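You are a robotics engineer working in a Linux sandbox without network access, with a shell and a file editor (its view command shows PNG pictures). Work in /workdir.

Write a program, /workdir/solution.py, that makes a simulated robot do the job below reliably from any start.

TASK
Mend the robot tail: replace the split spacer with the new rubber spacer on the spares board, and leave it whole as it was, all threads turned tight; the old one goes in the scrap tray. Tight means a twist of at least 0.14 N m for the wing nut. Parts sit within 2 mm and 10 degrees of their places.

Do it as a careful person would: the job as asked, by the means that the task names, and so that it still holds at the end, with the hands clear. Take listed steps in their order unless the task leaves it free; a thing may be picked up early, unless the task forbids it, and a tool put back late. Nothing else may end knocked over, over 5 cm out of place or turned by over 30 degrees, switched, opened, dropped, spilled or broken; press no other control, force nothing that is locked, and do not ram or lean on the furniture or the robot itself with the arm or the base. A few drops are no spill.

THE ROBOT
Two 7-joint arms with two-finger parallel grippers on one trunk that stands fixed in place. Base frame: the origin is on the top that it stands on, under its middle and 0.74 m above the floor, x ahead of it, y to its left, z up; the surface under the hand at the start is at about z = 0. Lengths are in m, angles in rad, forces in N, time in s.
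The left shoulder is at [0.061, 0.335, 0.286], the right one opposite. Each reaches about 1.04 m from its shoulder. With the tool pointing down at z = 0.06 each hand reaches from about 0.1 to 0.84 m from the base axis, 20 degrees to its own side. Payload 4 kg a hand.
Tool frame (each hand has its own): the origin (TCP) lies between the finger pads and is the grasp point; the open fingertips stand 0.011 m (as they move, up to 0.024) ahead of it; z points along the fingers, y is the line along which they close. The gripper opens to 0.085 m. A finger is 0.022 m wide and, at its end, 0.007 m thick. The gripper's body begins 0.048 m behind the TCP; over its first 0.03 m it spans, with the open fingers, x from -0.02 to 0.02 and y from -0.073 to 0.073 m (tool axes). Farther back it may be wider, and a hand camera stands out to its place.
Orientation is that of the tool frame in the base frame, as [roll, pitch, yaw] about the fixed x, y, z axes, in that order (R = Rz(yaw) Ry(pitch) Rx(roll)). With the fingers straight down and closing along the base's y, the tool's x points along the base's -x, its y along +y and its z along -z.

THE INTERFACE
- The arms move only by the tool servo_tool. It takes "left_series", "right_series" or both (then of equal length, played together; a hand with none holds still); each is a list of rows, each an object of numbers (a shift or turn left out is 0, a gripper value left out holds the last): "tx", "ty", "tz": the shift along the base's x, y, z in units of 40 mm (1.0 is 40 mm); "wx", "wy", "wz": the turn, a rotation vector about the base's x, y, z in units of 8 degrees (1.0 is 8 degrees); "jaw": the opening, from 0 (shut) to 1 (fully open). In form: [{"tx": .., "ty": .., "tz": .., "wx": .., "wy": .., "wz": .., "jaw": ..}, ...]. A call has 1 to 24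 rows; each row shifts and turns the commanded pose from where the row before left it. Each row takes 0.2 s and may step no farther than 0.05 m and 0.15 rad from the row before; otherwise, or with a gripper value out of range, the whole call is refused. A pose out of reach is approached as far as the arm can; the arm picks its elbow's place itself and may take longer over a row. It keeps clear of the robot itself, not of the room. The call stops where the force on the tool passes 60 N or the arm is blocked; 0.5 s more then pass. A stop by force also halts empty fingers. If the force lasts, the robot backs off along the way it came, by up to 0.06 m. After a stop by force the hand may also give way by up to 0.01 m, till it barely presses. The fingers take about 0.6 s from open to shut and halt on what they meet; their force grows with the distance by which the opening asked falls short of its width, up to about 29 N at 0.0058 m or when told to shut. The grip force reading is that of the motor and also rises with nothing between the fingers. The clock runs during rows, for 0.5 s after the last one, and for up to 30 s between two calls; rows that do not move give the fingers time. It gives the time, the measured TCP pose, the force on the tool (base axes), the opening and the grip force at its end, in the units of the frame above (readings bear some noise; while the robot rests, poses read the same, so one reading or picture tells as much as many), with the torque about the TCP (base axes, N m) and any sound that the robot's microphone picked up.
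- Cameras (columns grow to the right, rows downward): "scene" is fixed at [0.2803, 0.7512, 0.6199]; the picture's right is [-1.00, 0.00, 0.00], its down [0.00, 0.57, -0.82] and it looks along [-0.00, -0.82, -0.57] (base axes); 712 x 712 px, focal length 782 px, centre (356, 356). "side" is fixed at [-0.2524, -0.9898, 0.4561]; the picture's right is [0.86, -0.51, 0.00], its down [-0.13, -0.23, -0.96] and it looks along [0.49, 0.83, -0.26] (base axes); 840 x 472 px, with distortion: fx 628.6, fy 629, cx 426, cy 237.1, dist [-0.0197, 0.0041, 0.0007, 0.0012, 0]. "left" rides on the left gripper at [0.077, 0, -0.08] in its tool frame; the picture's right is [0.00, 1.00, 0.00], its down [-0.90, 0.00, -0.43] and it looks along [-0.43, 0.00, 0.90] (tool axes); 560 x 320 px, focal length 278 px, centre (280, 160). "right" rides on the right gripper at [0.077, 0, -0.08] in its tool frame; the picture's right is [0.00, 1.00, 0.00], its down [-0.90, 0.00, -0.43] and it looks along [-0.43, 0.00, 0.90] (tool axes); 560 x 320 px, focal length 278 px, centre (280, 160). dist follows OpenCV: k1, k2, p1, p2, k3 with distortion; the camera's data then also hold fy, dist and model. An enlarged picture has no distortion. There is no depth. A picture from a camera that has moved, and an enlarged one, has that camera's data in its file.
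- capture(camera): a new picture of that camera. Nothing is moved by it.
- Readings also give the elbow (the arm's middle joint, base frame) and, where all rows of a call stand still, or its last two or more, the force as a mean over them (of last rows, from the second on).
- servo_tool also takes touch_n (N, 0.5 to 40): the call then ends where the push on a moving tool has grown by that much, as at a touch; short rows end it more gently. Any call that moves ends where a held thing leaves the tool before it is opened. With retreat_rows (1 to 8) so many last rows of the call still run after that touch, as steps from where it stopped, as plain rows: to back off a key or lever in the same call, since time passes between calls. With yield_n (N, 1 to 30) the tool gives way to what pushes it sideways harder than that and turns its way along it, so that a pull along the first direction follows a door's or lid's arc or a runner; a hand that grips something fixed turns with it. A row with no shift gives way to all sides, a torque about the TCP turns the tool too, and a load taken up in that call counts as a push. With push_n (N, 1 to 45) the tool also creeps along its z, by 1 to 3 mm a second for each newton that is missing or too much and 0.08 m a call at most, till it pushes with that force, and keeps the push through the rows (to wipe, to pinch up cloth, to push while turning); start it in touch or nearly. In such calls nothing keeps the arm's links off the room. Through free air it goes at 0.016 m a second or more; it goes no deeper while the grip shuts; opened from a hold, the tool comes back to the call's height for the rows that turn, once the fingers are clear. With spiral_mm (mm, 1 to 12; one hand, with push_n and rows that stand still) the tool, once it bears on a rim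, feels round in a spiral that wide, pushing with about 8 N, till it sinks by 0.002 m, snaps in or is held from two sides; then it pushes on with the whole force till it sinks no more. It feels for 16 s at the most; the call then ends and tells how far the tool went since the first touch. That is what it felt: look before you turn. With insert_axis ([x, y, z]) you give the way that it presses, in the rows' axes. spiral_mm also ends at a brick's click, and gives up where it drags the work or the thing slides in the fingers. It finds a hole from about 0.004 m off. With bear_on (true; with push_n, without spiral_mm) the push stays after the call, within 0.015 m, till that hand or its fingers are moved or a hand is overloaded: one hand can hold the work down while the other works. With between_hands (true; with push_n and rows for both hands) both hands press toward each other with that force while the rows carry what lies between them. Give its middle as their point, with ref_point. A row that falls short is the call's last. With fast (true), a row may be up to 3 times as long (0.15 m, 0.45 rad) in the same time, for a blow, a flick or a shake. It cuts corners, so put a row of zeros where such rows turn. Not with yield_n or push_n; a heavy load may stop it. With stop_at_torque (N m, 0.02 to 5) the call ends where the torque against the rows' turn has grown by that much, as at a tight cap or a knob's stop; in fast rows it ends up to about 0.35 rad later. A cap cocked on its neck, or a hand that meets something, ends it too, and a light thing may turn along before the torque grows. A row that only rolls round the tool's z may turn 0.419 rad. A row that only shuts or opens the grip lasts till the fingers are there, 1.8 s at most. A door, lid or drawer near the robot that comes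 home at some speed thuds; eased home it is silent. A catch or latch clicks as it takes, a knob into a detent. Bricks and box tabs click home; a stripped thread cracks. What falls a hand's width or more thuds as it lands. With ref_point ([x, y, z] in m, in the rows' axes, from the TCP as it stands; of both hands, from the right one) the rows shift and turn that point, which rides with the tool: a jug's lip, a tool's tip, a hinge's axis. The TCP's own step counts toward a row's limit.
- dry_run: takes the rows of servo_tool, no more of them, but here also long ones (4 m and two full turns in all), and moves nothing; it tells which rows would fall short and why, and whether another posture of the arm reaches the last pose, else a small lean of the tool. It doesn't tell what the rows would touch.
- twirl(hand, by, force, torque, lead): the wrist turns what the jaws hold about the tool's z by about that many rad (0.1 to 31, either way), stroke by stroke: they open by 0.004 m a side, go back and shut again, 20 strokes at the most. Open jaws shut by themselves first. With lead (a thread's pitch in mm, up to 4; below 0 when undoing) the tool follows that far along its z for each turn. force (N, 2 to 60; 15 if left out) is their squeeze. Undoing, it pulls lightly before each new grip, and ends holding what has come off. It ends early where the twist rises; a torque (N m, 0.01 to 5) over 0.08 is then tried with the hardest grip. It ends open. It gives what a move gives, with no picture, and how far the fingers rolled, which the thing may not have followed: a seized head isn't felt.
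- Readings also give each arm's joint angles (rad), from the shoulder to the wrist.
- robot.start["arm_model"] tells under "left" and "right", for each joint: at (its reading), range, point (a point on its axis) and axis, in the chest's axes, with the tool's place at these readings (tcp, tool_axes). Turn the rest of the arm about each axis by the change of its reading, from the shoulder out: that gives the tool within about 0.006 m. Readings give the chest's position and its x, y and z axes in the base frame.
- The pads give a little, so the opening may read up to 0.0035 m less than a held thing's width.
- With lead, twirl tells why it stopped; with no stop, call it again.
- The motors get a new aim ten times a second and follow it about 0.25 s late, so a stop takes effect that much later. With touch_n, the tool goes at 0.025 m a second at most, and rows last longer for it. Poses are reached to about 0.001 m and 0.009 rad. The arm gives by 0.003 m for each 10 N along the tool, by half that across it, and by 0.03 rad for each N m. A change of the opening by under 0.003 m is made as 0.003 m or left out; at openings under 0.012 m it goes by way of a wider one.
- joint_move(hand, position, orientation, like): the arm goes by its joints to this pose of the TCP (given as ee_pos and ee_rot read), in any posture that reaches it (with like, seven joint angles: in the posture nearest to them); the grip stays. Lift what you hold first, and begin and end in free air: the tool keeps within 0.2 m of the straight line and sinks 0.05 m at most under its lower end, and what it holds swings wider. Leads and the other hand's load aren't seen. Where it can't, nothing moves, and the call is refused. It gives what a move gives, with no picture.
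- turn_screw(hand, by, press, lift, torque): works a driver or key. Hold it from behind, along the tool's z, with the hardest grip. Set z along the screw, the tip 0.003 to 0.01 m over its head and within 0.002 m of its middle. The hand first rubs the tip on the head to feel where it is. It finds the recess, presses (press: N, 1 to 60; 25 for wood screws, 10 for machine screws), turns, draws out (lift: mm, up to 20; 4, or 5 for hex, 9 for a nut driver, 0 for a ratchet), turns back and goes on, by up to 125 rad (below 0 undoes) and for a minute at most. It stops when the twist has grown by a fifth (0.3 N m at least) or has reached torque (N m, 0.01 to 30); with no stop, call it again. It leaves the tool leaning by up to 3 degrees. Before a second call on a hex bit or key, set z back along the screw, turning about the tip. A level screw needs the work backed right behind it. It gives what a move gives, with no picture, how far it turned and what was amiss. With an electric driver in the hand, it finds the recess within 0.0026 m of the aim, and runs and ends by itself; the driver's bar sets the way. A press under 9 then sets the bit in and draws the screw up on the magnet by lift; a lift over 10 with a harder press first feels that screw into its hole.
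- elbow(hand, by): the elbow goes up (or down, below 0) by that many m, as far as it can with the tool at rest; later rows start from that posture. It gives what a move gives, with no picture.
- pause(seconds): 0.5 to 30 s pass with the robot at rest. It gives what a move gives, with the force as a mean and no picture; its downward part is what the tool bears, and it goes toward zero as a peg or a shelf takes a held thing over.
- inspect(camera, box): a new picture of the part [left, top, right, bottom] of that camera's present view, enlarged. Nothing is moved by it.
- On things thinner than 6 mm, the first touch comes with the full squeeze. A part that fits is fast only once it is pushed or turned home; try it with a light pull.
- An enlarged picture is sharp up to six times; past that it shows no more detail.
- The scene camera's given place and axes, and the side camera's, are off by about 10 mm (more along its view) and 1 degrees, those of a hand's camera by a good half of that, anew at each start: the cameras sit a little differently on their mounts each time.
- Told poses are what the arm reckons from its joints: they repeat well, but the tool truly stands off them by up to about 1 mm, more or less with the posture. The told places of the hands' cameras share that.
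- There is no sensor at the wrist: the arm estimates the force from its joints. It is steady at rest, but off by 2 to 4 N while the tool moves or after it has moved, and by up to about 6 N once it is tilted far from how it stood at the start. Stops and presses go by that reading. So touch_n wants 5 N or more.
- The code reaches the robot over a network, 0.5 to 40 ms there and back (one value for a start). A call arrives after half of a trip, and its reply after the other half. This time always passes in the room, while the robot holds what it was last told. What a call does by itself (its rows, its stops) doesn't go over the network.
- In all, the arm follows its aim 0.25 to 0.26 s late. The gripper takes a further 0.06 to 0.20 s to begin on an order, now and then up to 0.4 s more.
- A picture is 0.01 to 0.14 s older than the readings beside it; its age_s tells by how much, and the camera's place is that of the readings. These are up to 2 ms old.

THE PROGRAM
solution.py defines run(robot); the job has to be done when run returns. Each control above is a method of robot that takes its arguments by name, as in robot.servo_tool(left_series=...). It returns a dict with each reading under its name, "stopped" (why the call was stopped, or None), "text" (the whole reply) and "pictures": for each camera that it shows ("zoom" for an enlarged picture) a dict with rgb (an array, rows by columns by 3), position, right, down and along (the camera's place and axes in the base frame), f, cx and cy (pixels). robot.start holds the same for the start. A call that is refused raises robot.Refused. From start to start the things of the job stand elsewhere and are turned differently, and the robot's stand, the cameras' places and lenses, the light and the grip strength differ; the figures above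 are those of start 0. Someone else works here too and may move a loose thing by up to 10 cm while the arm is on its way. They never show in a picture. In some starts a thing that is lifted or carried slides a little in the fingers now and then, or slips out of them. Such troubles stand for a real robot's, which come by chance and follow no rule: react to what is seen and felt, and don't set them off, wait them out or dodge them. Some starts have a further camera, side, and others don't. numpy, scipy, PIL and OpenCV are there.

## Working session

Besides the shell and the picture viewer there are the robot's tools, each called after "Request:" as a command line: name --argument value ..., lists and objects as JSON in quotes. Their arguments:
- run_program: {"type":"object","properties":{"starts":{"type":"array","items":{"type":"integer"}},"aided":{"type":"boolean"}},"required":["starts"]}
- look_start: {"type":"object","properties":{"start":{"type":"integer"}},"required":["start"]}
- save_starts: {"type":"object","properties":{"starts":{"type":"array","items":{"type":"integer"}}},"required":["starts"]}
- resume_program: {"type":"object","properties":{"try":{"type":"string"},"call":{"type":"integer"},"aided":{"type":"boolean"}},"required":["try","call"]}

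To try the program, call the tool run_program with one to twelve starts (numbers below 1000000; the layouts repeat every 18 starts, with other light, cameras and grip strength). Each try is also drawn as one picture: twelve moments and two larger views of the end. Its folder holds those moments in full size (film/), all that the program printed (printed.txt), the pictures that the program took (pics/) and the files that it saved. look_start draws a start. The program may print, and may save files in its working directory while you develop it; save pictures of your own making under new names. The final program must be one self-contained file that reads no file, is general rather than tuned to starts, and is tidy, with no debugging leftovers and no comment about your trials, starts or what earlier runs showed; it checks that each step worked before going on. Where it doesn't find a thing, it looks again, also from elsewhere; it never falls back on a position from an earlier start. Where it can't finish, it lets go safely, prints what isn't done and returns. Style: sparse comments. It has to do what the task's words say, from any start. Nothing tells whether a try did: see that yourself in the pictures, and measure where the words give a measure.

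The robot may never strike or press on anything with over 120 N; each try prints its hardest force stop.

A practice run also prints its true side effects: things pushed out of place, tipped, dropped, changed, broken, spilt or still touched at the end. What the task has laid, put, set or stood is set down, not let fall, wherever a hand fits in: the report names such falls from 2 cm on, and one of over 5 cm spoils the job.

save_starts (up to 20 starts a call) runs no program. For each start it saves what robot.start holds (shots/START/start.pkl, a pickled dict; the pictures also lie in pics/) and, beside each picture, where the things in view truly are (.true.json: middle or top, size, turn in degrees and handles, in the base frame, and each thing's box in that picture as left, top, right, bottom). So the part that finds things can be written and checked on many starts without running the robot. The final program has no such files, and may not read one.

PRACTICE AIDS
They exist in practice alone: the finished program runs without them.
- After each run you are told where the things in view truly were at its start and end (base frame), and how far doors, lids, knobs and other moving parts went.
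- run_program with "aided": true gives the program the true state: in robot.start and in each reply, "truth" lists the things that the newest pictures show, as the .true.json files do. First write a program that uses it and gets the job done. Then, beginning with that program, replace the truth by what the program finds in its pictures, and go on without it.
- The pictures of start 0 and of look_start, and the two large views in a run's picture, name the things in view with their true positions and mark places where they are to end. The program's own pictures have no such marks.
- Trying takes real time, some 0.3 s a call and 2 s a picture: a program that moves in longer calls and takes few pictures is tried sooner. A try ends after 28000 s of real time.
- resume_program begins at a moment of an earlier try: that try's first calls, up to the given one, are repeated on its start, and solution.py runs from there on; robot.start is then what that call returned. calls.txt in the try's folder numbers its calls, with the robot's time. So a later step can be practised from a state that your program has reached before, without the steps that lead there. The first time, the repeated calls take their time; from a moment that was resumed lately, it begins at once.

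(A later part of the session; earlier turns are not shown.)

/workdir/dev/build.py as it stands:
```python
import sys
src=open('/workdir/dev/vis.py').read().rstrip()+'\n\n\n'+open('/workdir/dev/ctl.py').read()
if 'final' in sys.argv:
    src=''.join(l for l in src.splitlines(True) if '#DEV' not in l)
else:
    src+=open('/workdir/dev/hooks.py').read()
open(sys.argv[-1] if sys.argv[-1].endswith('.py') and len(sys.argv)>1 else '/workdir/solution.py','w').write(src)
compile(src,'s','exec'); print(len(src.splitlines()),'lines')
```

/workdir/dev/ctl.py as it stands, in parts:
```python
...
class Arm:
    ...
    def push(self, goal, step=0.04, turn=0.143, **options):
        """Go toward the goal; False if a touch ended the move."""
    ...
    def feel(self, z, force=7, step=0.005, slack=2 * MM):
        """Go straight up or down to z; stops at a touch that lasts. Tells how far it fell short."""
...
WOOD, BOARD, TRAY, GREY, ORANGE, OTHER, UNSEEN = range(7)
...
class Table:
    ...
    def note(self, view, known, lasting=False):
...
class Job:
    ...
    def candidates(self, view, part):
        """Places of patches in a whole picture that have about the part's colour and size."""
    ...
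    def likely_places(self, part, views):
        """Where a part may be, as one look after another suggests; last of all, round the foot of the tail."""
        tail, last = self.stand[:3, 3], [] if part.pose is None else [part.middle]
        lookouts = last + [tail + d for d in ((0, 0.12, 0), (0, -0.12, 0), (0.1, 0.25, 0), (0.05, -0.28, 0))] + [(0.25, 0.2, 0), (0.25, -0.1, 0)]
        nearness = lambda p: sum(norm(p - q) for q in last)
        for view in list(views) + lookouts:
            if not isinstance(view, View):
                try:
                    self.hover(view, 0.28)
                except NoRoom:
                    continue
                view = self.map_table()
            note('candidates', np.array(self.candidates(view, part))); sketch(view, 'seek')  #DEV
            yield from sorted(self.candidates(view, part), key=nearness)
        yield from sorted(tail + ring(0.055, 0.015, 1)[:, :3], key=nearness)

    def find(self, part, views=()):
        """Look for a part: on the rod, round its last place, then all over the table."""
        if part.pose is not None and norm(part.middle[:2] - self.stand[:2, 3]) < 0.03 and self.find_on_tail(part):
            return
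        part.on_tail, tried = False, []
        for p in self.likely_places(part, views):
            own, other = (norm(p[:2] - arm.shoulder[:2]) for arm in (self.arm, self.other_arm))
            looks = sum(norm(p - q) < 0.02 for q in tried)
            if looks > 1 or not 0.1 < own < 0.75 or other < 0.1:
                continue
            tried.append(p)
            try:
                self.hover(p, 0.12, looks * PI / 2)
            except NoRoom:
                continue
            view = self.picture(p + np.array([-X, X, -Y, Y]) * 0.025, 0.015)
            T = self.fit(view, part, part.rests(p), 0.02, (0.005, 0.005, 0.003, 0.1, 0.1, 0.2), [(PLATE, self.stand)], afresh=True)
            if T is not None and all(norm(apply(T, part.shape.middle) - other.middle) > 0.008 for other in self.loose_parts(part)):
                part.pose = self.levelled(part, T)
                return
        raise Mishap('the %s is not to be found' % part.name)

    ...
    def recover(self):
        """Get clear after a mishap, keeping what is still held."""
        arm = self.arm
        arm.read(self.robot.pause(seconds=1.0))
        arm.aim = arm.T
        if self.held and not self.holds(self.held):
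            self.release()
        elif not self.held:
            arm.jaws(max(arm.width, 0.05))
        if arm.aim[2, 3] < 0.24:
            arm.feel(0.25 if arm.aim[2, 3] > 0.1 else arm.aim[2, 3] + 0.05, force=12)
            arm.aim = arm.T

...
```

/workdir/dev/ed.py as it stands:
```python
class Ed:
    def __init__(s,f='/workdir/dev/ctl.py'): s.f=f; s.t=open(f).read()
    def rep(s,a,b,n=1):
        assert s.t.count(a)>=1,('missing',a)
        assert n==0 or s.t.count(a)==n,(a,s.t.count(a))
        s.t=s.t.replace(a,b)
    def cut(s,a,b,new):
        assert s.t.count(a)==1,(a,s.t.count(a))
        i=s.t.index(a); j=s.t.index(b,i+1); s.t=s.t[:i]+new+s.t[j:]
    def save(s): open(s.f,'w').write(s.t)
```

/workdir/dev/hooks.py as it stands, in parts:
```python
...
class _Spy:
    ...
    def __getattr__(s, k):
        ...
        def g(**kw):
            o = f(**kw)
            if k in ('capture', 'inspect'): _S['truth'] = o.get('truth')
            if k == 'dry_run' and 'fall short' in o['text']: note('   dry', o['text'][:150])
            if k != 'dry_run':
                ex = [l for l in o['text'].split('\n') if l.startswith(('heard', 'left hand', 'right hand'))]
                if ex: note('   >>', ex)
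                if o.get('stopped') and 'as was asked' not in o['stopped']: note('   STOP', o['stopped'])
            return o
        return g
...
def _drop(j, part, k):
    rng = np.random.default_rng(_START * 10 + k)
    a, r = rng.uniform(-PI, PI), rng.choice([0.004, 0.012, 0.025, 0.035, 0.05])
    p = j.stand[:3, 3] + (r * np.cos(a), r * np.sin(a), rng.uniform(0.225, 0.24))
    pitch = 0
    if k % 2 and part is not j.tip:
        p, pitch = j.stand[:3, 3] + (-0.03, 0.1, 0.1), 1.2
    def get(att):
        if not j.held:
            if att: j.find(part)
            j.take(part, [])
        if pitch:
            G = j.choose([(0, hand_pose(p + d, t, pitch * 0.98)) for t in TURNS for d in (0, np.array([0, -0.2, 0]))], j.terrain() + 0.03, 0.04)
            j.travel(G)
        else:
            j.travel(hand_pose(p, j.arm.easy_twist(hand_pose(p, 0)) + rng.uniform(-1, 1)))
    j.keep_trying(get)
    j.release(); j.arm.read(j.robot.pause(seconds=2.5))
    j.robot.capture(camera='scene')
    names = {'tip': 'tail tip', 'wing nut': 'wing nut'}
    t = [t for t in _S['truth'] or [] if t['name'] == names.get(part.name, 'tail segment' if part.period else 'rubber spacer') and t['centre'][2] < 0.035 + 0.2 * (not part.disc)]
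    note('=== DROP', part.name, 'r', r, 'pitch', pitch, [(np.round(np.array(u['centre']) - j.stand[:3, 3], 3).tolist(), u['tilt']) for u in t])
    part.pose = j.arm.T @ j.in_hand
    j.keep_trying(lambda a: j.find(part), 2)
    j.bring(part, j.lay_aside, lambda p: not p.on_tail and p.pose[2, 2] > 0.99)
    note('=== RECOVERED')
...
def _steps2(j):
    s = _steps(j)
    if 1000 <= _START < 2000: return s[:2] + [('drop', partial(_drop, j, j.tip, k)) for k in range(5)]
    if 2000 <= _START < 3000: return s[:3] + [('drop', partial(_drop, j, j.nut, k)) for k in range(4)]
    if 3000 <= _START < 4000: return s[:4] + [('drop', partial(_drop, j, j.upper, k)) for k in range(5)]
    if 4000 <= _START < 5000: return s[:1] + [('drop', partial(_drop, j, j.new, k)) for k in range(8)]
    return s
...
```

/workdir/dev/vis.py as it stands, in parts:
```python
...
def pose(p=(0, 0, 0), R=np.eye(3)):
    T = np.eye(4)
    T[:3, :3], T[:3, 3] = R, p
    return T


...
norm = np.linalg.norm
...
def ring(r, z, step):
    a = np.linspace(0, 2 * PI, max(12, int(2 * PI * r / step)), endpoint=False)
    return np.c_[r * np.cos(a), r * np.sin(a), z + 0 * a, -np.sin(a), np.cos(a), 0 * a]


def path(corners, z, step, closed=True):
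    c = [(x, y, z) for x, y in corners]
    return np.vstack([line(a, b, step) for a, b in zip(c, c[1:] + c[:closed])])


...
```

```bash
cd /workdir; cp dev/ctl.py dev/ctl_026.py; cat > /tmp/e.py <<'EOF'
import sys; sys.path.insert(0,'/workdir/dev')
from ed import Ed
e=Ed()
e.rep('''        """Where a part may be, as one look after another suggests; last of all, round the foot of the tail."""''',
'''        """Where a part may be, as one look after another suggests; then round the foot of the tail; doubtful far places last."""''')
e.rep('''        nearness = lambda p: sum(norm(p - q) for q in last)
''','''        nearness, later = lambda p: sum(norm((p - q)[:2]) for q in last), []
''')
e.rep('''            yield from sorted(self.candidates(view, part), key=nearness)
        yield from sorted(tail + ring(0.055, 0.015, 1)[:, :3], key=nearness)
''','''            for p in sorted(self.candidates(view, part), key=nearness):
                if part.colour == ORANGE or nearness(p) < 0.22:
                    yield p
                else:
                    later.append(p)
        yield from sorted(tail + ring(0.055, 0.015, 1)[:, :3], key=nearness)
        yield from sorted(later, key=nearness)
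''')
e.rep('''not 0.1 < own < 0.75 or other < 0.1:''','''not 0.1 < own < 0.88 or other < 0.1 or p[0] < 0.02:''')
e.rep('''        if arm.aim[2, 3] < 0.24:
            arm.feel(0.25 if''','''        if arm.aim[0, 3] < 0.08 and arm.aim[2, 3] > 0.1:
            arm.push(pose(X * (0.08 - arm.aim[0, 3])) @ arm.aim, touch_n=8)  # out from beside the robot's post
        if arm.aim[2, 3] < 0.24:
            arm.feel(0.25 if''')
e.save()
e=Ed('/workdir/dev/hooks.py')
e.rep('''                if ex: note('   >>', ex)
''','''                if ex: note('   >>', ex)
                if 'left_elbow' in o and o['left_elbow'][2] < 0.33 and k != 'inspect': note('   ELBOW', np.array(o['left_elbow']), np.array(o['left_ee_pos']), np.array(o['left_ee_rot']))
''')
e.rep('''    if 1000 <= _START < 2000:''','''    if _START == 2010: return s
    if 1000 <= _START < 2000:''')
e.rep('''    if k % 2 and part is not j.tip:''','''    if k % 2 and part is not j.tip and _START % 1000 < 10:''')
e.save()
EOF
python3 /tmp/e.py; python3 dev/build.py; sed -n '/def likely_places/,/def see_tray/p' dev/ctl.py
```

```text
1716 lines
    def likely_places(self, part, views):
        """Where a part may be, as one look after another suggests; then round the foot of the tail; doubtful far places last."""
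        tail, last = self.stand[:3, 3], [] if part.pose is None else [part.middle]
        lookouts = last + [tail + d for d in ((0, 0.12, 0), (0, -0.12, 0), (0.1, 0.25, 0), (0.05, -0.28, 0))] + [(0.25, 0.2, 0), (0.25, -0.1, 0)]
        nearness, later = lambda p: sum(norm((p - q)[:2]) for q in last), []
        for view in list(views) + lookouts:
            if not isinstance(view, View):
                try:
                    self.hover(view, 0.28)
                except NoRoom:
                    continue
                view = self.map_table()
            note('candidates', np.array(self.candidates(view, part))); sketch(view, 'seek')  #DEV
            for p in sorted(self.candidates(view, part), key=nearness):
                if part.colour == ORANGE or nearness(p) < 0.22:
                    yield p
                else:
                    later.append(p)
        yield from sorted(tail + ring(0.055, 0.015, 1)[:, :3], key=nearness)
        yield from sorted(later, key=nearness)

    def find(self, part, views=()):
        """Look for a part: on the rod, round its last place, then all over the table."""
        if part.pose is not None and norm(part.middle[:2] - self.stand[:2, 3]) < 0.03 and self.find_on_tail(part):
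            return
        part.on_tail, tried = False, []
        for p in self.likely_places(part, views):
            own, other = (norm(p[:2] - arm.shoulder[:2]) for arm in (self.arm, self.other_arm))
            looks = sum(norm(p - q) < 0.02 for q in tried)
            if looks > 1 or not 0.1 < own < 0.88 or other < 0.1 or p[0] < 0.02:
                continue
            tried.append(p)
            try:
                self.hover(p, 0.12, looks * PI / 2)
            except NoRoom:
                continue
            view = self.picture(p + np.array([-X, X, -Y, Y]) * 0.025, 0.015)
            T = self.fit(view, part, part.rests(p), 0.02, (0.005, 0.005, 0.003, 0.1, 0.1, 0.2), [(PLATE, self.stand)], afresh=True)
            if T is not None and all(norm(apply(T, part.shape.middle) - other.middle) > 0.008 for other in self.loose_parts(part)):
                part.pose = self.levelled(part, T)
                return
        raise Mishap('the %s is not to be found' % part.name)

    def see_tray(self):
```

Request:
run_program --starts '[2010,1009,1010,1011,2011,2012,2013,3010,3011,4010]' --aided true

```text
start 2010: the program ran to its end; ended at 1032 s after 711 calls; force stops 0; side effects: none; picture: runs/027_start2010/film.png
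truly, at the start (base frame, m): tail stand middle [0.276, 0.035, 0.088], turned -127.0 degrees; tail segment middle [0.272, 0.03, 0.036], turned -127.0 degrees; rubber spacer middle [0.276, 0.035, 0.049], turned -127.0 degrees; tail segment middle [0.272, 0.03, 0.062], turned -127.0 degrees; rubber spacer middle [0.276, 0.035, 0.075], turned -127.0 degrees; tail segment middle [0.272, 0.03, 0.088], turned -127.0 degrees; rubber spacer middle [0.3, 0.294, 0.013], turned -78.0 degrees; tail segment middle [0.272, 0.03, 0.113], turned -127.0 degrees; rubber spacer middle [0.276, 0.035, 0.126], turned -127.0 degrees; tail segment middle [0.272, 0.03, 0.139], turned -127.0 degrees; wing nut middle [0.276, 0.035, 0.157], turned -127.0 degrees; tail tip middle [0.276, 0.035, 0.184], turned -127.0 degrees; split spacer middle [0.276, 0.035, 0.101], turned -127.0 degrees; scrap tray top [0.346, -0.18, 0.004], turned -56.0 degrees; tail leaflet middle [0.481, 0.132, 0.133], turned -90.0 degrees; spares board middle [0.265, 0.279, 0.004], turned -112.0 degrees
truly, at the end (base frame, m): tail stand middle [0.277, 0.034, 0.088], turned -133.0 degrees; tail segment middle [0.272, 0.029, 0.036], turned -133.0 degrees; rubber spacer middle [0.277, 0.034, 0.049], turned -133.0 degrees; tail segment middle [0.272, 0.029, 0.062], turned -133.0 degrees; rubber spacer middle [0.277, 0.034, 0.075], turned -133.0 degrees; tail segment middle [0.272, 0.029, 0.088], turned -133.0 degrees; rubber spacer middle [0.277, 0.034, 0.101], turned -57.0 degrees; tail segment middle [0.273, 0.029, 0.114], turned -133.0 degrees; rubber spacer middle [0.277, 0.034, 0.127], turned -104.0 degrees; tail segment middle [0.272, 0.029, 0.14], turned -133.0 degrees; wing nut middle [0.277, 0.034, 0.155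], turned -126.0 degrees; tail tip middle [0.277, 0.034, 0.183], turned -119.0 degrees; split spacer middle [0.347, -0.18, 0.009], turned -40.0 degrees; scrap tray top [0.347, -0.18, 0.004], turned -56.0 degrees; tail leaflet middle [0.481, 0.132, 0.133], turned -90.0 degrees; scrap tray middle [0.347, -0.18, 0.015], turned -56.0 degrees

start 1009: the program ran to its end; ended at 494 s after 455 calls; force stops 0; side effects: none; picture: runs/027_start1009/film.png
truly, at the start (base frame, m): tail stand middle [0.211, -0.051, 0.088], turned -71.0 degrees; tail segment middle [0.213, -0.057, 0.036], turned -71.0 degrees; tail segment middle [0.213, -0.057, 0.062], turned -71.0 degrees; rubber spacer middle [0.211, -0.051, 0.075], turned -71.0 degrees; tail segment middle [0.213, -0.057, 0.088], turned -71.0 degrees; rubber spacer middle [0.213, 0.305, 0.013], turned -55.0 degrees; tail segment middle [0.213, -0.057, 0.113], turned -71.0 degrees; rubber spacer middle [0.211, -0.051, 0.126], turned -71.0 degrees; tail segment middle [0.213, -0.058, 0.139], turned -71.0 degrees; wing nut middle [0.211, -0.051, 0.157], turned -71.0 degrees; tail tip middle [0.211, -0.051, 0.184], turned -71.0 degrees; split spacer middle [0.211, -0.051, 0.101], turned -71.0 degrees; scrap tray top [0.234, -0.218, 0.004], turned -70.0 degrees; tail leaflet middle [0.451, 0.009, 0.133], turned -85.0 degrees; scrap tray middle [0.234, -0.218, 0.015], turned -70.0 degrees; spares board middle [0.237, 0.303, 0.004], turned -64.0 degrees
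truly, at the end (base frame, m): tail stand middle [0.211, -0.051, 0.088], turned -71.0 degrees; tail segment middle [0.213, -0.057, 0.036], turned -71.0 degrees; tail segment middle [0.213, -0.057, 0.062], turned -71.0 degrees; rubber spacer middle [0.211, -0.051, 0.075], turned -71.0 degrees; tail segment middle [0.213, -0.057, 0.088], turned -71.0 degrees; rubber spacer middle [0.213, 0.305, 0.013], turned -55.0 degrees; tail segment middle [0.213, -0.057, 0.113], turned -71.0 degrees; rubber spacer middle [0.211, -0.051, 0.126], turned -71.0 degrees; tail segment middle [0.213, -0.058, 0.139], turned -71.0 degrees; wing nut middle [0.211, -0.051, 0.157], turned -71.0 degrees; tail tip middle [-0.015, -0.067, 0.009], turned 91.0 degrees; split spacer middle [0.211, -0.051, 0.101], turned -71.0 degrees; scrap tray top [0.234, -0.218, 0.004], turned -71.0 degrees; tail leaflet middle [0.451, 0.009, 0.133], turned -85.0 degrees; scrap tray middle [0.234, -0.218, 0.015], turned -71.0 degrees
Stopped: the tip is not to be found. Not done: drop; drop; drop.

start 1010: the program ran to its end; ended at 852 s after 730 calls; force stops 0; side effects: none; picture: runs/027_start1010/film.png
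truly, at the start (base frame, m): tail stand middle [0.174, -0.026, 0.088], turned -115.0 degrees; tail segment middle [0.171, -0.032, 0.036], turned -115.0 degrees; rubber spacer middle [0.174, -0.026, 0.049], turned -115.0 degrees; tail segment middle [0.171, -0.032, 0.062], turned -115.0 degrees; rubber spacer middle [0.174, -0.026, 0.075], turned -115.0 degrees; tail segment middle [0.171, -0.032, 0.088], turned -115.0 degrees; rubber spacer middle [0.214, 0.223, 0.013], turned 104.0 degrees; tail segment middle [0.171, -0.032, 0.113], turned -115.0 degrees; rubber spacer middle [0.174, -0.026, 0.126], turned -115.0 degrees; tail segment middle [0.172, -0.032, 0.139], turned -115.0 degrees; wing nut middle [0.174, -0.026, 0.157], turned -115.0 degrees; tail tip middle [0.174, -0.026, 0.184], turned -115.0 degrees; split spacer middle [0.174, -0.026, 0.101], turned -115.0 degrees; scrap tray top [0.239, -0.222, 0.004], turned -104.0 degrees; tail leaflet middle [0.442, 0.02, 0.133], turned -96.0 degrees; scrap tray middle [0.239, -0.222, 0.015], turned -104.0 degrees
truly, at the end (base frame, m): tail stand middle [0.174, -0.026, 0.088], turned -115.0 degrees; tail segment middle [0.171, -0.032, 0.036], turned -115.0 degrees; rubber spacer middle [0.174, -0.026, 0.049], turned -115.0 degrees; tail segment middle [0.171, -0.032, 0.062], turned -115.0 degrees; rubber spacer middle [0.174, -0.026, 0.075], turned -115.0 degrees; tail segment middle [0.171, -0.032, 0.088], turned -115.0 degrees; rubber spacer middle [0.214, 0.223, 0.013], turned 104.0 degrees; tail segment middle [0.171, -0.032, 0.113], turned -115.0 degrees; rubber spacer middle [0.174, -0.026, 0.126], turned -115.0 degrees; tail segment middle [0.172, -0.032, 0.139], turned -115.0 degrees; wing nut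 middle [0.174, -0.026, 0.157], turned -115.0 degrees; tail tip middle [-0.089, 0.131, 0.009], turned 35.0 degrees; split spacer middle [0.174, -0.026, 0.101], turned -115.0 degrees; scrap tray top [0.239, -0.222, 0.004], turned -104.0 degrees; tail leaflet middle [0.442, 0.02, 0.133], turned -96.0 degrees; scrap tray middle [0.239, -0.222, 0.015], turned -104.0 degrees
Stopped: the tip is not to be found. Not done: drop.

start 1011: the program ran to its end; ended at 333 s after 276 calls; force stops 0; side effects: none; picture: runs/027_start1011/film.png
truly, at the start (base frame, m): tail stand middle [0.213, -0.012, 0.088], turned -54.0 degrees; tail segment middle [0.217, -0.018, 0.036], turned -54.0 degrees; rubber spacer middle [0.213, -0.012, 0.049], turned -54.0 degrees; tail segment middle [0.217, -0.018, 0.062], turned -54.0 degrees; rubber spacer middle [0.213, -0.012, 0.075], turned -54.0 degrees; tail segment middle [0.217, -0.018, 0.088], turned -54.0 degrees; rubber spacer middle [0.254, 0.266, 0.01], turned -6.0 degrees; tail segment middle [0.217, -0.018, 0.113], turned -54.0 degrees; rubber spacer middle [0.213, -0.012, 0.126], turned -54.0 degrees; tail segment middle [0.217, -0.018, 0.139], turned -54.0 degrees; wing nut middle [0.213, -0.012, 0.157], turned -54.0 degrees; tail tip middle [0.213, -0.012, 0.184], turned -54.0 degrees; split spacer middle [0.213, -0.012, 0.101], turned -54.0 degrees; tail leaflet middle [0.501, 0.092, 0.133], turned -96.0 degrees; scrap tray middle [0.253, -0.201, 0.015], turned -108.0 degrees; spares board middle [0.297, 0.31, 0.004], turned -61.0 degrees
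truly, at the end (base frame, m): tail stand middle [0.213, -0.012, 0.088], turned -54.0 degrees; tail segment middle [0.217, -0.018, 0.036], turned -54.0 degrees; rubber spacer middle [0.213, -0.012, 0.049], turned -54.0 degrees; tail segment middle [0.217, -0.018, 0.062], turned -54.0 degrees; rubber spacer middle [0.213, -0.012, 0.075], turned -54.0 degrees; tail segment middle [0.217, -0.018, 0.088], turned -54.0 degrees; rubber spacer middle [0.254, 0.266, 0.01], turned -6.0 degrees; tail segment middle [0.217, -0.018, 0.113], turned -54.0 degrees; rubber spacer middle [0.213, -0.012, 0.126], turned -54.0 degrees; tail segment middle [0.217, -0.018, 0.139], turned -54.0 degrees; wing nut middle [0.213, -0.012, 0.157], turned -54.0 degrees; tail tip middle [0.311, 0.078, 0.017], turned 42.0 degrees; split spacer middle [0.213, -0.012, 0.101], turned -54.0 degrees; tail leaflet middle [0.501, 0.092, 0.133], turned -96.0 degrees; spares board middle [0.297, 0.31, 0.004], turned -61.0 degrees; scrap tray middle [0.253, -0.201, 0.015], turned -108.0 degrees
Stopped: the hand fell short of its goal. Not done: drop; drop; drop; drop.

start 2011: the program ran to its end; ended at 849 s after 630 calls; force stops 0; side effects: none; picture: runs/027_start2011/film.png
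truly, at the start (base frame, m): tail stand middle [0.263, -0.058, 0.088], turned -125.0 degrees; tail segment middle [0.259, -0.063, 0.036], turned -125.0 degrees; rubber spacer middle [0.263, -0.058, 0.049], turned -125.0 degrees; tail segment middle [0.259, -0.063, 0.062], turned -125.0 degrees; rubber spacer middle [0.263, -0.058, 0.075], turned -125.0 degrees; tail segment middle [0.259, -0.063, 0.088], turned -125.0 degrees; rubber spacer middle [0.214, 0.171, 0.013], turned -17.0 degrees; tail segment middle [0.259, -0.063, 0.113], turned -125.0 degrees; rubber spacer middle [0.263, -0.058, 0.126], turned -125.0 degrees; tail segment middle [0.259, -0.064, 0.139], turned -125.0 degrees; wing nut middle [0.263, -0.058, 0.157], turned -125.0 degrees; tail tip middle [0.263, -0.058, 0.184], turned -125.0 degrees; split spacer middle [0.263, -0.058, 0.101], turned -125.0 degrees; tail leaflet middle [0.481, 0.012, 0.133], turned -89.0 degrees; scrap tray middle [0.211, -0.225, 0.015], turned -105.0 degrees; spares board middle [0.237, 0.204, 0.004], turned -64.0 degrees
truly, at the end (base frame, m): tail stand middle [0.263, -0.058, 0.088], turned -124.0 degrees; tail segment middle [0.259, -0.064, 0.036], turned -124.0 degrees; rubber spacer middle [0.263, -0.058, 0.049], turned -124.0 degrees; tail segment middle [0.259, -0.064, 0.062], turned -124.0 degrees; rubber spacer middle [0.263, -0.058, 0.075], turned -124.0 degrees; tail segment middle [0.259, -0.064, 0.088], turned -124.0 degrees; rubber spacer middle [0.231, 0.212, 0.013], turned -13.0 degrees; tail segment middle [0.259, -0.064, 0.113], turned -124.0 degrees; rubber spacer middle [0.263, -0.058, 0.126], turned -124.0 degrees; tail segment middle [0.259, -0.063, 0.139], turned -124.0 degrees; wing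 nut middle [0.184, 0.052, 0.008], turned -90.0 degrees; tail tip middle [0.279, 0.105, 0.009], turned 171.0 degrees; split spacer middle [0.263, -0.058, 0.101], turned -124.0 degrees; spares board middle [0.237, 0.204, 0.004], turned -64.0 degrees; tail leaflet middle [0.481, 0.012, 0.133], turned -89.0 degrees; scrap tray middle [0.214, -0.228, 0.015], turned -107.0 degrees

start 2012: the program ran to its end; ended at 1525 s after 1031 calls; force stops 0; side effects: none; picture: runs/027_start2012/film.png
truly, at the start (base frame, m): tail stand middle [0.354, 0.008, 0.088], turned -152.0 degrees; tail segment middle [0.349, 0.005, 0.036], turned -152.0 degrees; rubber spacer middle [0.354, 0.008, 0.049], turned -152.0 degrees; tail segment middle [0.349, 0.005, 0.062], turned -152.0 degrees; rubber spacer middle [0.354, 0.008, 0.075], turned -152.0 degrees; tail segment middle [0.349, 0.005, 0.088], turned -152.0 degrees; rubber spacer middle [0.315, 0.329, 0.011], turned 52.0 degrees; tail segment middle [0.349, 0.005, 0.113], turned -152.0 degrees; rubber spacer middle [0.354, 0.008, 0.126], turned -152.0 degrees; tail segment middle [0.349, 0.004, 0.139], turned -152.0 degrees; wing nut middle [0.354, 0.008, 0.157], turned -152.0 degrees; tail tip middle [0.354, 0.008, 0.184], turned -152.0 degrees; split spacer middle [0.354, 0.008, 0.101], turned -152.0 degrees; scrap tray top [0.323, -0.197, 0.004], turned -69.0 degrees; tail leaflet middle [0.565, -0.02, 0.133], turned -93.0 degrees; scrap tray middle [0.323, -0.197, 0.015], turned -69.0 degrees
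truly, at the end (base frame, m): tail stand middle [0.354, 0.007, 0.088], turned -152.0 degrees; tail segment middle [0.349, 0.004, 0.036], turned -152.0 degrees; rubber spacer middle [0.354, 0.007, 0.049], turned -152.0 degrees; tail segment middle [0.349, 0.004, 0.062], turned -152.0 degrees; rubber spacer middle [0.354, 0.007, 0.075], turned -152.0 degrees; tail segment middle [0.349, 0.004, 0.088], turned -152.0 degrees; rubber spacer middle [0.315, 0.329, 0.011], turned 53.0 degrees; tail segment middle [0.349, 0.004, 0.113], turned -152.0 degrees; rubber spacer middle [0.355, 0.008, 0.126], turned -152.0 degrees; tail segment middle [0.349, 0.004, 0.139], turned -152.0 degrees; wing nut middle [0.44, -0.209, 0.008], turned -32.0 degrees; tail tip middle [0.223, -0.024, 0.017], turned -150.0 degrees; split spacer middle [0.354, 0.007, 0.101], turned -152.0 degrees; scrap tray top [0.323, -0.198, 0.004], turned -69.0 degrees; spares board middle [0.35, 0.271, 0.004], turned -106.0 degrees; teal t-shirt middle [0.289, 0.58, 0.032], its own corners (two of the hem, then the upper outer ends) [[0.203, 0.565, 0.002], [0.281, 0.584, 0.001], [0.337, 0.481, 0.001], [0.232, 0.653, 0.001]], the middle of its top edge [0.378, 0.552, 0.002], 20% lying open
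Stopped: the fingers missed the wing nut. Not done: drop.

start 2013: the program ran to its end; ended at 1464 s after 1175 calls; force stops 0; side effects: none; picture: runs/027_start2013/film.png
truly, at the start (base frame, m): tail stand middle [0.417, -0.102, 0.088], turned -148.0 degrees; tail segment middle [0.412, -0.106, 0.036], turned -148.0 degrees; rubber spacer middle [0.417, -0.102, 0.049], turned -148.0 degrees; tail segment middle [0.412, -0.106, 0.062], turned -148.0 degrees; rubber spacer middle [0.417, -0.102, 0.075], turned -148.0 degrees; tail segment middle [0.412, -0.106, 0.088], turned -148.0 degrees; rubber spacer middle [0.414, 0.175, 0.01], turned 161.0 degrees; tail segment middle [0.412, -0.106, 0.113], turned -148.0 degrees; rubber spacer middle [0.417, -0.102, 0.126], turned -148.0 degrees; tail segment middle [0.412, -0.106, 0.139], turned -148.0 degrees; wing nut middle [0.417, -0.102, 0.157], turned -148.0 degrees; tail tip middle [0.417, -0.102, 0.184], turned -148.0 degrees; split spacer middle [0.417, -0.102, 0.101], turned -148.0 degrees; scrap tray top [0.422, -0.298, 0.004], turned -122.0 degrees; scrap tray middle [0.422, -0.298, 0.015], turned -122.0 degrees; tail leaflet middle [0.611, 0.001, 0.133], turned -90.0 degrees
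truly, at the end (base frame, m): tail stand middle [0.417, -0.102, 0.088], turned -148.0 degrees; tail segment middle [0.412, -0.105, 0.036], turned -148.0 degrees; rubber spacer middle [0.417, -0.102, 0.049], turned -148.0 degrees; tail segment middle [0.412, -0.105, 0.062], turned -148.0 degrees; rubber spacer middle [0.417, -0.102, 0.075], turned -148.0 degrees; tail segment middle [0.412, -0.105, 0.088], turned -148.0 degrees; rubber spacer middle [0.414, 0.175, 0.01], turned 161.0 degrees; tail segment middle [0.412, -0.105, 0.113], turned -148.0 degrees; rubber spacer middle [0.417, -0.102, 0.126], turned -148.0 degrees; tail segment middle [0.412, -0.106, 0.139], turned -148.0 degrees; wing nut middle [0.284, -0.081, 0.008], turned 165.0 degrees; tail tip middle [0.3, -0.168, 0.017], turned -150.0 degrees; split spacer middle [0.417, -0.102, 0.101], turned -148.0 degrees; scrap tray top [0.422, -0.298, 0.004], turned -122.0 degrees; scrap tray middle [0.422, -0.298, 0.015], turned -122.0 degrees; tail leaflet middle [0.612, 0.002, 0.133], turned -90.0 degrees

start 3010: the program ran to its end; ended at 868 s after 695 calls; force stops 0; side effects: none; picture: runs/027_start3010/film.png
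truly, at the start (base frame, m): tail stand middle [0.205, -0.075, 0.088], turned 180.0 degrees; tail segment middle [0.198, -0.075, 0.036], turned 180.0 degrees; rubber spacer middle [0.205, -0.075, 0.049], turned 180.0 degrees; tail segment middle [0.198, -0.075, 0.062], turned 180.0 degrees; rubber spacer middle [0.205, -0.075, 0.075], turned 180.0 degrees; tail segment middle [0.198, -0.075, 0.088], turned 180.0 degrees; rubber spacer middle [0.208, 0.138, 0.013], turned 30.0 degrees; tail segment middle [0.198, -0.075, 0.113], turned 180.0 degrees; rubber spacer middle [0.205, -0.075, 0.126], turned 180.0 degrees; tail segment middle [0.198, -0.075, 0.139], turned 180.0 degrees; wing nut middle [0.205, -0.075, 0.157], turned 180.0 degrees; tail tip middle [0.205, -0.075, 0.184], turned 180.0 degrees; split spacer middle [0.205, -0.075, 0.101], turned 180.0 degrees; scrap tray top [0.214, -0.354, 0.004], turned -114.0 degrees; tail leaflet middle [0.434, -0.121, 0.133], turned -93.0 degrees; scrap tray middle [0.214, -0.354, 0.015], turned -114.0 degrees
truly, at the end (base frame, m): tail stand middle [0.205, -0.075, 0.088], turned 180.0 degrees; tail segment middle [0.198, -0.075, 0.036], turned 180.0 degrees; rubber spacer middle [0.205, -0.075, 0.049], turned 180.0 degrees; tail segment middle [0.198, -0.075, 0.062], turned 180.0 degrees; rubber spacer middle [0.205, -0.075, 0.075], turned 180.0 degrees; tail segment middle [0.198, -0.075, 0.088], turned 180.0 degrees; rubber spacer middle [0.208, 0.138, 0.013], turned 30.0 degrees; tail segment middle [0.198, -0.075, 0.114], turned 180.0 degrees; rubber spacer middle [0.205, -0.075, 0.127], turned -180.0 degrees; tail segment middle [0.116, -0.394, 0.008], turned -144.0 degrees; wing nut middle [0.232, -0.208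, 0.008], turned -103.0 degrees; tail tip middle [0.259, 0.047, 0.017], turned -180.0 degrees; split spacer middle [0.205, -0.075, 0.101], turned 180.0 degrees; scrap tray top [0.214, -0.354, 0.004], turned -114.0 degrees; tail leaflet middle [0.434, -0.121, 0.133], turned -93.0 degrees; scrap tray middle [0.214, -0.354, 0.015], turned -114.0 degrees
Stopped: the fingers missed the top segment. Not done: drop; drop; drop; drop; drop.

start 3011: the program ran to its end; ended at 1903 s after 1411 calls; force stops 0; side effects: none; picture: runs/027_start3011/film.png
truly, at the start (base frame, m): tail stand middle [0.27, -0.021, 0.088], turned -114.0 degrees; tail segment middle [0.267, -0.027, 0.036], turned -114.0 degrees; tail segment middle [0.267, -0.027, 0.062], turned -114.0 degrees; rubber spacer middle [0.27, -0.021, 0.075], turned -114.0 degrees; tail segment middle [0.267, -0.027, 0.088], turned -114.0 degrees; rubber spacer middle [0.337, 0.286, 0.013], turned 116.0 degrees; tail segment middle [0.267, -0.027, 0.113], turned -114.0 degrees; rubber spacer middle [0.27, -0.021, 0.126], turned -114.0 degrees; tail segment middle [0.268, -0.027, 0.139], turned -114.0 degrees; wing nut middle [0.27, -0.021, 0.157], turned -114.0 degrees; tail tip middle [0.27, -0.021, 0.184], turned -114.0 degrees; split spacer middle [0.27, -0.021, 0.101], turned -114.0 degrees; scrap tray top [0.27, -0.215, 0.004], turned -97.0 degrees; tail leaflet middle [0.494, -0.015, 0.133], turned -87.0 degrees; scrap tray middle [0.27, -0.215, 0.015], turned -97.0 degrees; spares board middle [0.297, 0.275, 0.004], turned -73.0 degrees
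truly, at the end (base frame, m): tail stand middle [0.27, -0.021, 0.088], turned -114.0 degrees; tail segment middle [0.267, -0.026, 0.036], turned -114.0 degrees; tail segment middle [0.267, -0.026, 0.062], turned -114.0 degrees; rubber spacer middle [0.27, -0.021, 0.075], turned -114.0 degrees; tail segment middle [0.267, -0.026, 0.088], turned -114.0 degrees; rubber spacer middle [0.337, 0.286, 0.013], turned 116.0 degrees; tail segment middle [0.267, -0.026, 0.114], turned -114.0 degrees; rubber spacer middle [0.27, -0.021, 0.127], turned -114.0 degrees; tail segment middle [-0.073, 0.148, 0.013], turned 176.0 degrees; wing nut middle [0.14, 0.015, 0.008], turned 2.0 degrees; tail tip middle [0.301, 0.111, 0.017], turned -120.0 degrees; split spacer middle [0.27, -0.021, 0.101], turned -114.0 degrees; spares board middle [0.297, 0.275, 0.004], turned -73.0 degrees; teal t-shirt middle [0.239, 0.579, 0.032], its own corners (two of the hem, then the upper outer ends) [[0.154, 0.565, 0.002], [0.231, 0.583, 0.001], [0.287, 0.481, 0.001], [0.182, 0.653, 0.001]], the middle of its top edge [0.329, 0.552, 0.002], 20% lying open
Stopped: the top segment is not to be found. Not done: drop.

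start 4010: the program ran to its end; ended at 314 s after 268 calls; force stops 0; side effects: none; picture: runs/027_start4010/film.png
truly, at the start (base frame, m): tail stand middle [0.354, 0.008, 0.088], turned -152.0 degrees; tail segment middle [0.349, 0.005, 0.036], turned -152.0 degrees; rubber spacer middle [0.354, 0.008, 0.049], turned -152.0 degrees; tail segment middle [0.349, 0.005, 0.062], turned -152.0 degrees; rubber spacer middle [0.354, 0.008, 0.075], turned -152.0 degrees; tail segment middle [0.349, 0.005, 0.088], turned -152.0 degrees; rubber spacer middle [0.315, 0.329, 0.011], turned 52.0 degrees; tail segment middle [0.349, 0.005, 0.113], turned -152.0 degrees; rubber spacer middle [0.354, 0.008, 0.126], turned -152.0 degrees; tail segment middle [0.349, 0.004, 0.139], turned -152.0 degrees; wing nut middle [0.354, 0.008, 0.157], turned -152.0 degrees; tail tip middle [0.354, 0.008, 0.184], turned -152.0 degrees; split spacer middle [0.354, 0.008, 0.101], turned -152.0 degrees; scrap tray top [0.323, -0.197, 0.004], turned -69.0 degrees; tail leaflet middle [0.565, -0.02, 0.133], turned -93.0 degrees; scrap tray middle [0.323, -0.197, 0.015], turned -69.0 degrees
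truly, at the end (base frame, m): tail stand middle [0.354, 0.008, 0.088], turned -152.0 degrees; tail segment middle [0.349, 0.005, 0.036], turned -152.0 degrees; rubber spacer middle [0.354, 0.008, 0.049], turned -152.0 degrees; tail segment middle [0.349, 0.005, 0.062], turned -152.0 degrees; rubber spacer middle [0.354, 0.008, 0.075], turned -152.0 degrees; tail segment middle [0.349, 0.005, 0.088], turned -152.0 degrees; rubber spacer middle [0.047, 0.268, 0.016], turned 153.0 degrees; tail segment middle [0.349, 0.005, 0.113], turned -152.0 degrees; rubber spacer middle [0.354, 0.008, 0.126], turned -152.0 degrees; tail segment middle [0.349, 0.004, 0.139], turned -152.0 degrees; wing nut middle [0.354, 0.008, 0.157], turned -152.0 degrees; tail tip middle [0.354, 0.008, 0.184], turned -152.0 degrees; split spacer middle [0.354, 0.008, 0.101], turned -152.0 degrees; scrap tray top [0.323, -0.197, 0.004], turned -69.0 degrees; tail leaflet middle [0.565, -0.02, 0.133], turned -93.0 degrees; scrap tray middle [0.323, -0.197, 0.015], turned -69.0 degrees
Stopped: the new spacer is not to be found. Not done: drop; drop; drop; drop; drop; drop; drop.
```

```bash
cd /workdir; for s in 2010 1009 1010 1011 2011 2012 2013 3010 3011 4010; do echo == $s $(grep -c ELBOW runs/027_start$s/out.txt); grep -E "DROP|RECOV|GIVE|STOP|fetched|MISHAP" runs/027_start$s/out.txt | cut -c1-130 | sed -e 's/stopped in row//; s/(left hand): the held thing left the tool.*/LEFT TOOL/' | grep -v "STOP.*LEFT TOOL" | head -22; done; grep -h ELBOW runs/027_*/out.txt | head -20
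```

```text
== 2010 0
  569 MISHAP Mishap('the top spacer did not end in its place') 
  591 MISHAP Mishap('the top spacer sticks on the rod') 
== 1009 0
   82 === DROP tip r 0.05 pitch 0 [([0.002, -0.05, 0.031], 0)]
  122 fetched tip 0.0179
  174 === RECOVERED
  194 === DROP tip r 0.025 pitch 0 [([-0.104, -0.07, 0.009], 90)]
  294 === RECOVERED
  314 === DROP tip r 0.004 pitch 0 [([-0.225, -0.016, 0.009], 90)]
  399 MISHAP Mishap('the tip is not to be found') 
  486 MISHAP Mishap('the tip is not to be found') 
  493 GIVE UP Mishap('the tip is not to be found')
== 1010 0
   84 === DROP tip r 0.05 pitch 0 [([0.011, -0.048, 0.031], 0)]
  124 fetched tip 0.0181
  176 === RECOVERED
  197 === DROP tip r 0.012 pitch 0 [([-0.051, 0.006, 0.023], 90)]
  250 fetched tip 0.0184
  337 === RECOVERED
  359 === DROP tip r 0.004 pitch 0 [([0.069, 0.161, 0.009], 90)]
  470 === RECOVERED
  490 === DROP tip r 0.035 pitch 0 [([0.077, -0.026, 0.009], 90)]
  510 fetched tip 0.0181
  624 === RECOVERED
  646 === DROP tip r 0.004 pitch 0 [([-0.264, 0.157, 0.009], 90)]
  744 MISHAP Mishap('the tip is not to be found') 
  844 MISHAP Mishap('the tip is not to be found') 
  851 GIVE UP Mishap('the tip is not to be found')
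== 1011 9
   89 === DROP tip r 0.004 pitch 0 [([-0.074, -0.105, 0.009], 90)]
  154 MISHAP Mishap(' 7 LEFT TOOL
  282 === RECOVERED
  300 MISHAP Mishap('the hand fell short of its goal') 
  304 MISHAP Mishap('the hand fell short of its goal') 
  306 MISHAP Mishap('the hand fell short of its goal') 
  309 MISHAP Mishap('the hand fell short of its goal') 
  311 MISHAP Mishap('the hand fell short of its goal') 
  314 MISHAP Mishap('the hand fell short of its goal') 
  316 MISHAP Mishap('the hand fell short of its goal') 
  318 MISHAP Mishap('the hand fell short of its goal') 
  320 GIVE UP Mishap('the hand fell short of its goal')
  324 MISHAP Mishap(' 1 LEFT TOOL
== 2011 4
  299 === DROP wing nut r 0.025 pitch 0 [([-0.025, 0.162, 0.007], 90)]
  411 === RECOVERED
  431 === DROP wing nut r 0.004 pitch 0 [([-0.104, -0.119, 0.007], 90)]
  585 fetched wing nut 0.012
  642 === RECOVERED
  662 === DROP wing nut r 0.012 pitch 0 [([-0.007, 0.009, 0.155], 0)]
  693 === RECOVERED
  713 === DROP wing nut r 0.025 pitch 0 [([0.08, 0.222, 0.006], 127)]
  846 === RECOVERED
== 2012 5
  309 === DROP wing nut r 0.025 pitch 0 [([0.002, -0.132, 0.008], 0)]
  338 fetched wing nut 0.0132
  391 === RECOVERED
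  412 === DROP wing nut r 0.025 pitch 0 [([0.052, 0.04, 0.008], 0)]
  437 MISHAP Mishap('something is under the fingers') 
  450 === RECOVERED
  466 fetched wing nut 0.0137
  533 === DROP wing nut r 0.004 pitch 0 [([-0.012, 0.201, 0.007], 90)]
  576 fetched wing nut 0.0151
  684 === RECOVERED
  708 === DROP wing nut r 0.004 pitch 0 [([0.085, -0.217, 0.008], 0)]
  869 fetched wing nut 0
  869 MISHAP Mishap('the fingers missed the wing nut') 
  947 MISHAP NoRoom('no clear pose is in reach') 
 1041 MISHAP NoRoom('no clear pose is in reach') 
 1117 MISHAP NoRoom('no clear pose is in reach') 
 1206 MISHAP NoRoom('no clear pose is in reach') 
 1284 MISHAP NoRoom('no clear pose is in reach') 
 1471 fetched wing nut 0
 1471 MISHAP Mishap('the fingers missed the wing nut') 
 1516 fetched wing nut 0
 1516 MISHAP Mishap('the fingers missed the wing nut') 
== 2013 10
  297 === DROP wing nut r 0.004 pitch 0 [([-0.047, 0.068, 0.006], 127)]
  330 fetched wing nut 0.0152
  456 === RECOVERED
  478 === DROP wing nut r 0.035 pitch 0 [([-0.019, -0.082, 0.008], 0)]
  503 fetched wing nut 0.0136
  671 MISHAP Mishap('the wing nut does not stand up') 
  737 === RECOVERED
  759 === DROP wing nut r 0.012 pitch 0 [([0.066, -0.037, 0.009], 90)]
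  771 MISHAP NoRoom('no clear pose is in reach') 
 1126 fetched wing nut 0.0152
 1224 === RECOVERED
 1246 === DROP wing nut r 0.035 pitch 0 [([0.107, -0.16, 0.007], 90)]
 1295 fetched wing nut 0
 1295 MISHAP Mishap('the fingers missed the wing nut') 
 1327 fetched wing nut 0.0148
 1461 === RECOVERED
== 3010 0
  327 === DROP top segment r 0.025 pitch 0 [([-0.089, -0.319, 0.008], 180)]
  420 fetched top segment 0
  420 MISHAP Mishap('the fingers missed the top segment') 
  482 fetched top segment 0
  482 MISHAP Mishap('the fingers missed the top segment') 
  544 fetched top segment 0
  544 MISHAP Mishap('the fingers missed the top segment') 
  597 fetched top segment 0
  597 MISHAP Mishap('the fingers missed the top segment') 
  646 fetched top segment 0
  646 MISHAP Mishap('the fingers missed the top segment') 
  696 fetched top segment 0
  696 MISHAP Mishap('the fingers missed the top segment') 
  784 fetched top segment 0
  784 MISHAP Mishap('the fingers missed the top segment') 
  858 fetched top segment 0
  858 MISHAP Mishap('the fingers missed the top segment') 
  864 GIVE UP Mishap('the fingers missed the top segment')
== 3011 0
  346 === DROP top segment r 0.012 pitch 0 [([-0.044, -0.089, 0.013], 90)]
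  371 fetched top segment 0.0159
  445 === RECOVERED
  467 === DROP top segment r 0.004 pitch 0 [([0.088, -0.018, 0.013], 90)]
  491 fetched top segment 0.0159
  569 === RECOVERED
  590 === DROP top segment r 0.035 pitch 0 [([0.08, -0.017, 0.008], 180)]
  611 fetched top segment 0.042
  665 === RECOVERED
  687 === DROP top segment r 0.05 pitch 0 [([-0.131, -0.023, 0.008], 0)]
  727 === RECOVERED
  749 === DROP top segment r 0.025 pitch 0 [([-0.343, 0.169, 0.013], 90)]
  901 fetched top segment 0
  901 MISHAP Mishap('the fingers missed the top segment') 
 1050 MISHAP NoRoom('no clear pose is in reach') 
 1155 fetched top segment 0
 1155 MISHAP Mishap('the fingers missed the top segment') 
 1288 fetched top segment 0
 1288 MISHAP Mishap('the fingers missed the top segment') 
 1427 fetched top segment 0
 1427 MISHAP Mishap('the fingers missed the top segment') 
 1580 MISHAP Mishap('the hand fell short of its goal') 
== 4010 0
   58 === DROP new spacer r 0.035 pitch 0 [([-0.316, -0.079, 0.005], 0)]
  101 === RECOVERED
  122 === DROP new spacer r 0.012 pitch 0 [([-0.307, 0.26, 0.016], 90)]
  208 MISHAP Mishap('the new spacer is not to be found') 
  305 MISHAP Mishap('the new spacer is not to be found') 
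  313 GIVE UP Mishap('the new spacer is not to be found')
  233    ELBOW [0.3449,0.634,0.226] [0.2837,0.1362,0.1836] [2.835,-0.939,-1.728]
  239    ELBOW [0.346,0.6271,0.2011] [0.2821,0.1362,0.183] [3.133,-0.993,-2.093]
  240    ELBOW [0.3521,0.6219,0.2041] [0.2766,0.1273,0.183] [3.131,-0.993,-2.091]
  241    ELBOW [0.3129,0.6351,0.143] [0.2769,0.1273,0.0714] [3.131,-0.995,-2.089]
  243    ELBOW [0.3131,0.6399,0.155] [0.2759,0.1264,0.0623] [3.131,-0.995,-2.089]
  244    ELBOW [0.303,0.6429,0.144] [0.2761,0.1259,0.0222] [3.135,-1.0,-2.092]
  247    ELBOW [0.3039,0.6431,0.147] [0.276,0.126,0.0222] [3.135,-0.993,-2.094]
  248    ELBOW [0.3201,0.6469,0.1892] [0.2757,0.1264,0.0777] [3.136,-0.991,-2.096]
  250    ELBOW [0.3212,0.6471,0.193] [0.2757,0.1264,0.083] [3.135,-0.993,-2.094]
  800    ELBOW [-0.3412,0.2028,0.3061] [0.1984,0.0722,0.0588] [-3.129,-1.206,-0.008]
  801    ELBOW [-0.3399,0.1979,0.275] [0.1983,0.0721,0.0198] [-3.129,-1.206,-0.008]
  804    ELBOW [-0.3399,0.1979,0.275] [0.1982,0.0721,0.0197] [-3.129,-1.206,-0.008]
  805    ELBOW [-0.3411,0.206,0.3201] [0.1982,0.0721,0.0742] [-3.129,-1.206,-0.008]
  628    ELBOW [0.4221,0.544,0.303] [0.3046,0.1351,0.0719] [3.131,-1.15,-2.608]
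  630    ELBOW [0.4311,0.5287,0.2951] [0.3034,0.1342,0.0618] [3.093,-1.157,-2.62]
  631    ELBOW [0.433,0.524,0.2691] [0.3035,0.1342,0.0218] [3.095,-1.157,-2.622]
  635    ELBOW [0.433,0.524,0.2691] [0.3035,0.1342,0.0217] [3.095,-1.157,-2.622]
  636    ELBOW [0.4301,0.5301,0.3089] [0.3039,0.1344,0.0769] [3.094,-1.152,-2.619]
 1175    ELBOW [0.457,0.4691,0.2768] [0.3048,-0.0309,0.0705] [3.138,-1.152,-2.353]
 1177    ELBOW [0.4481,0.4931,0.276] [0.3044,-0.0287,0.064] [-3.04,-1.143,-2.356]
```

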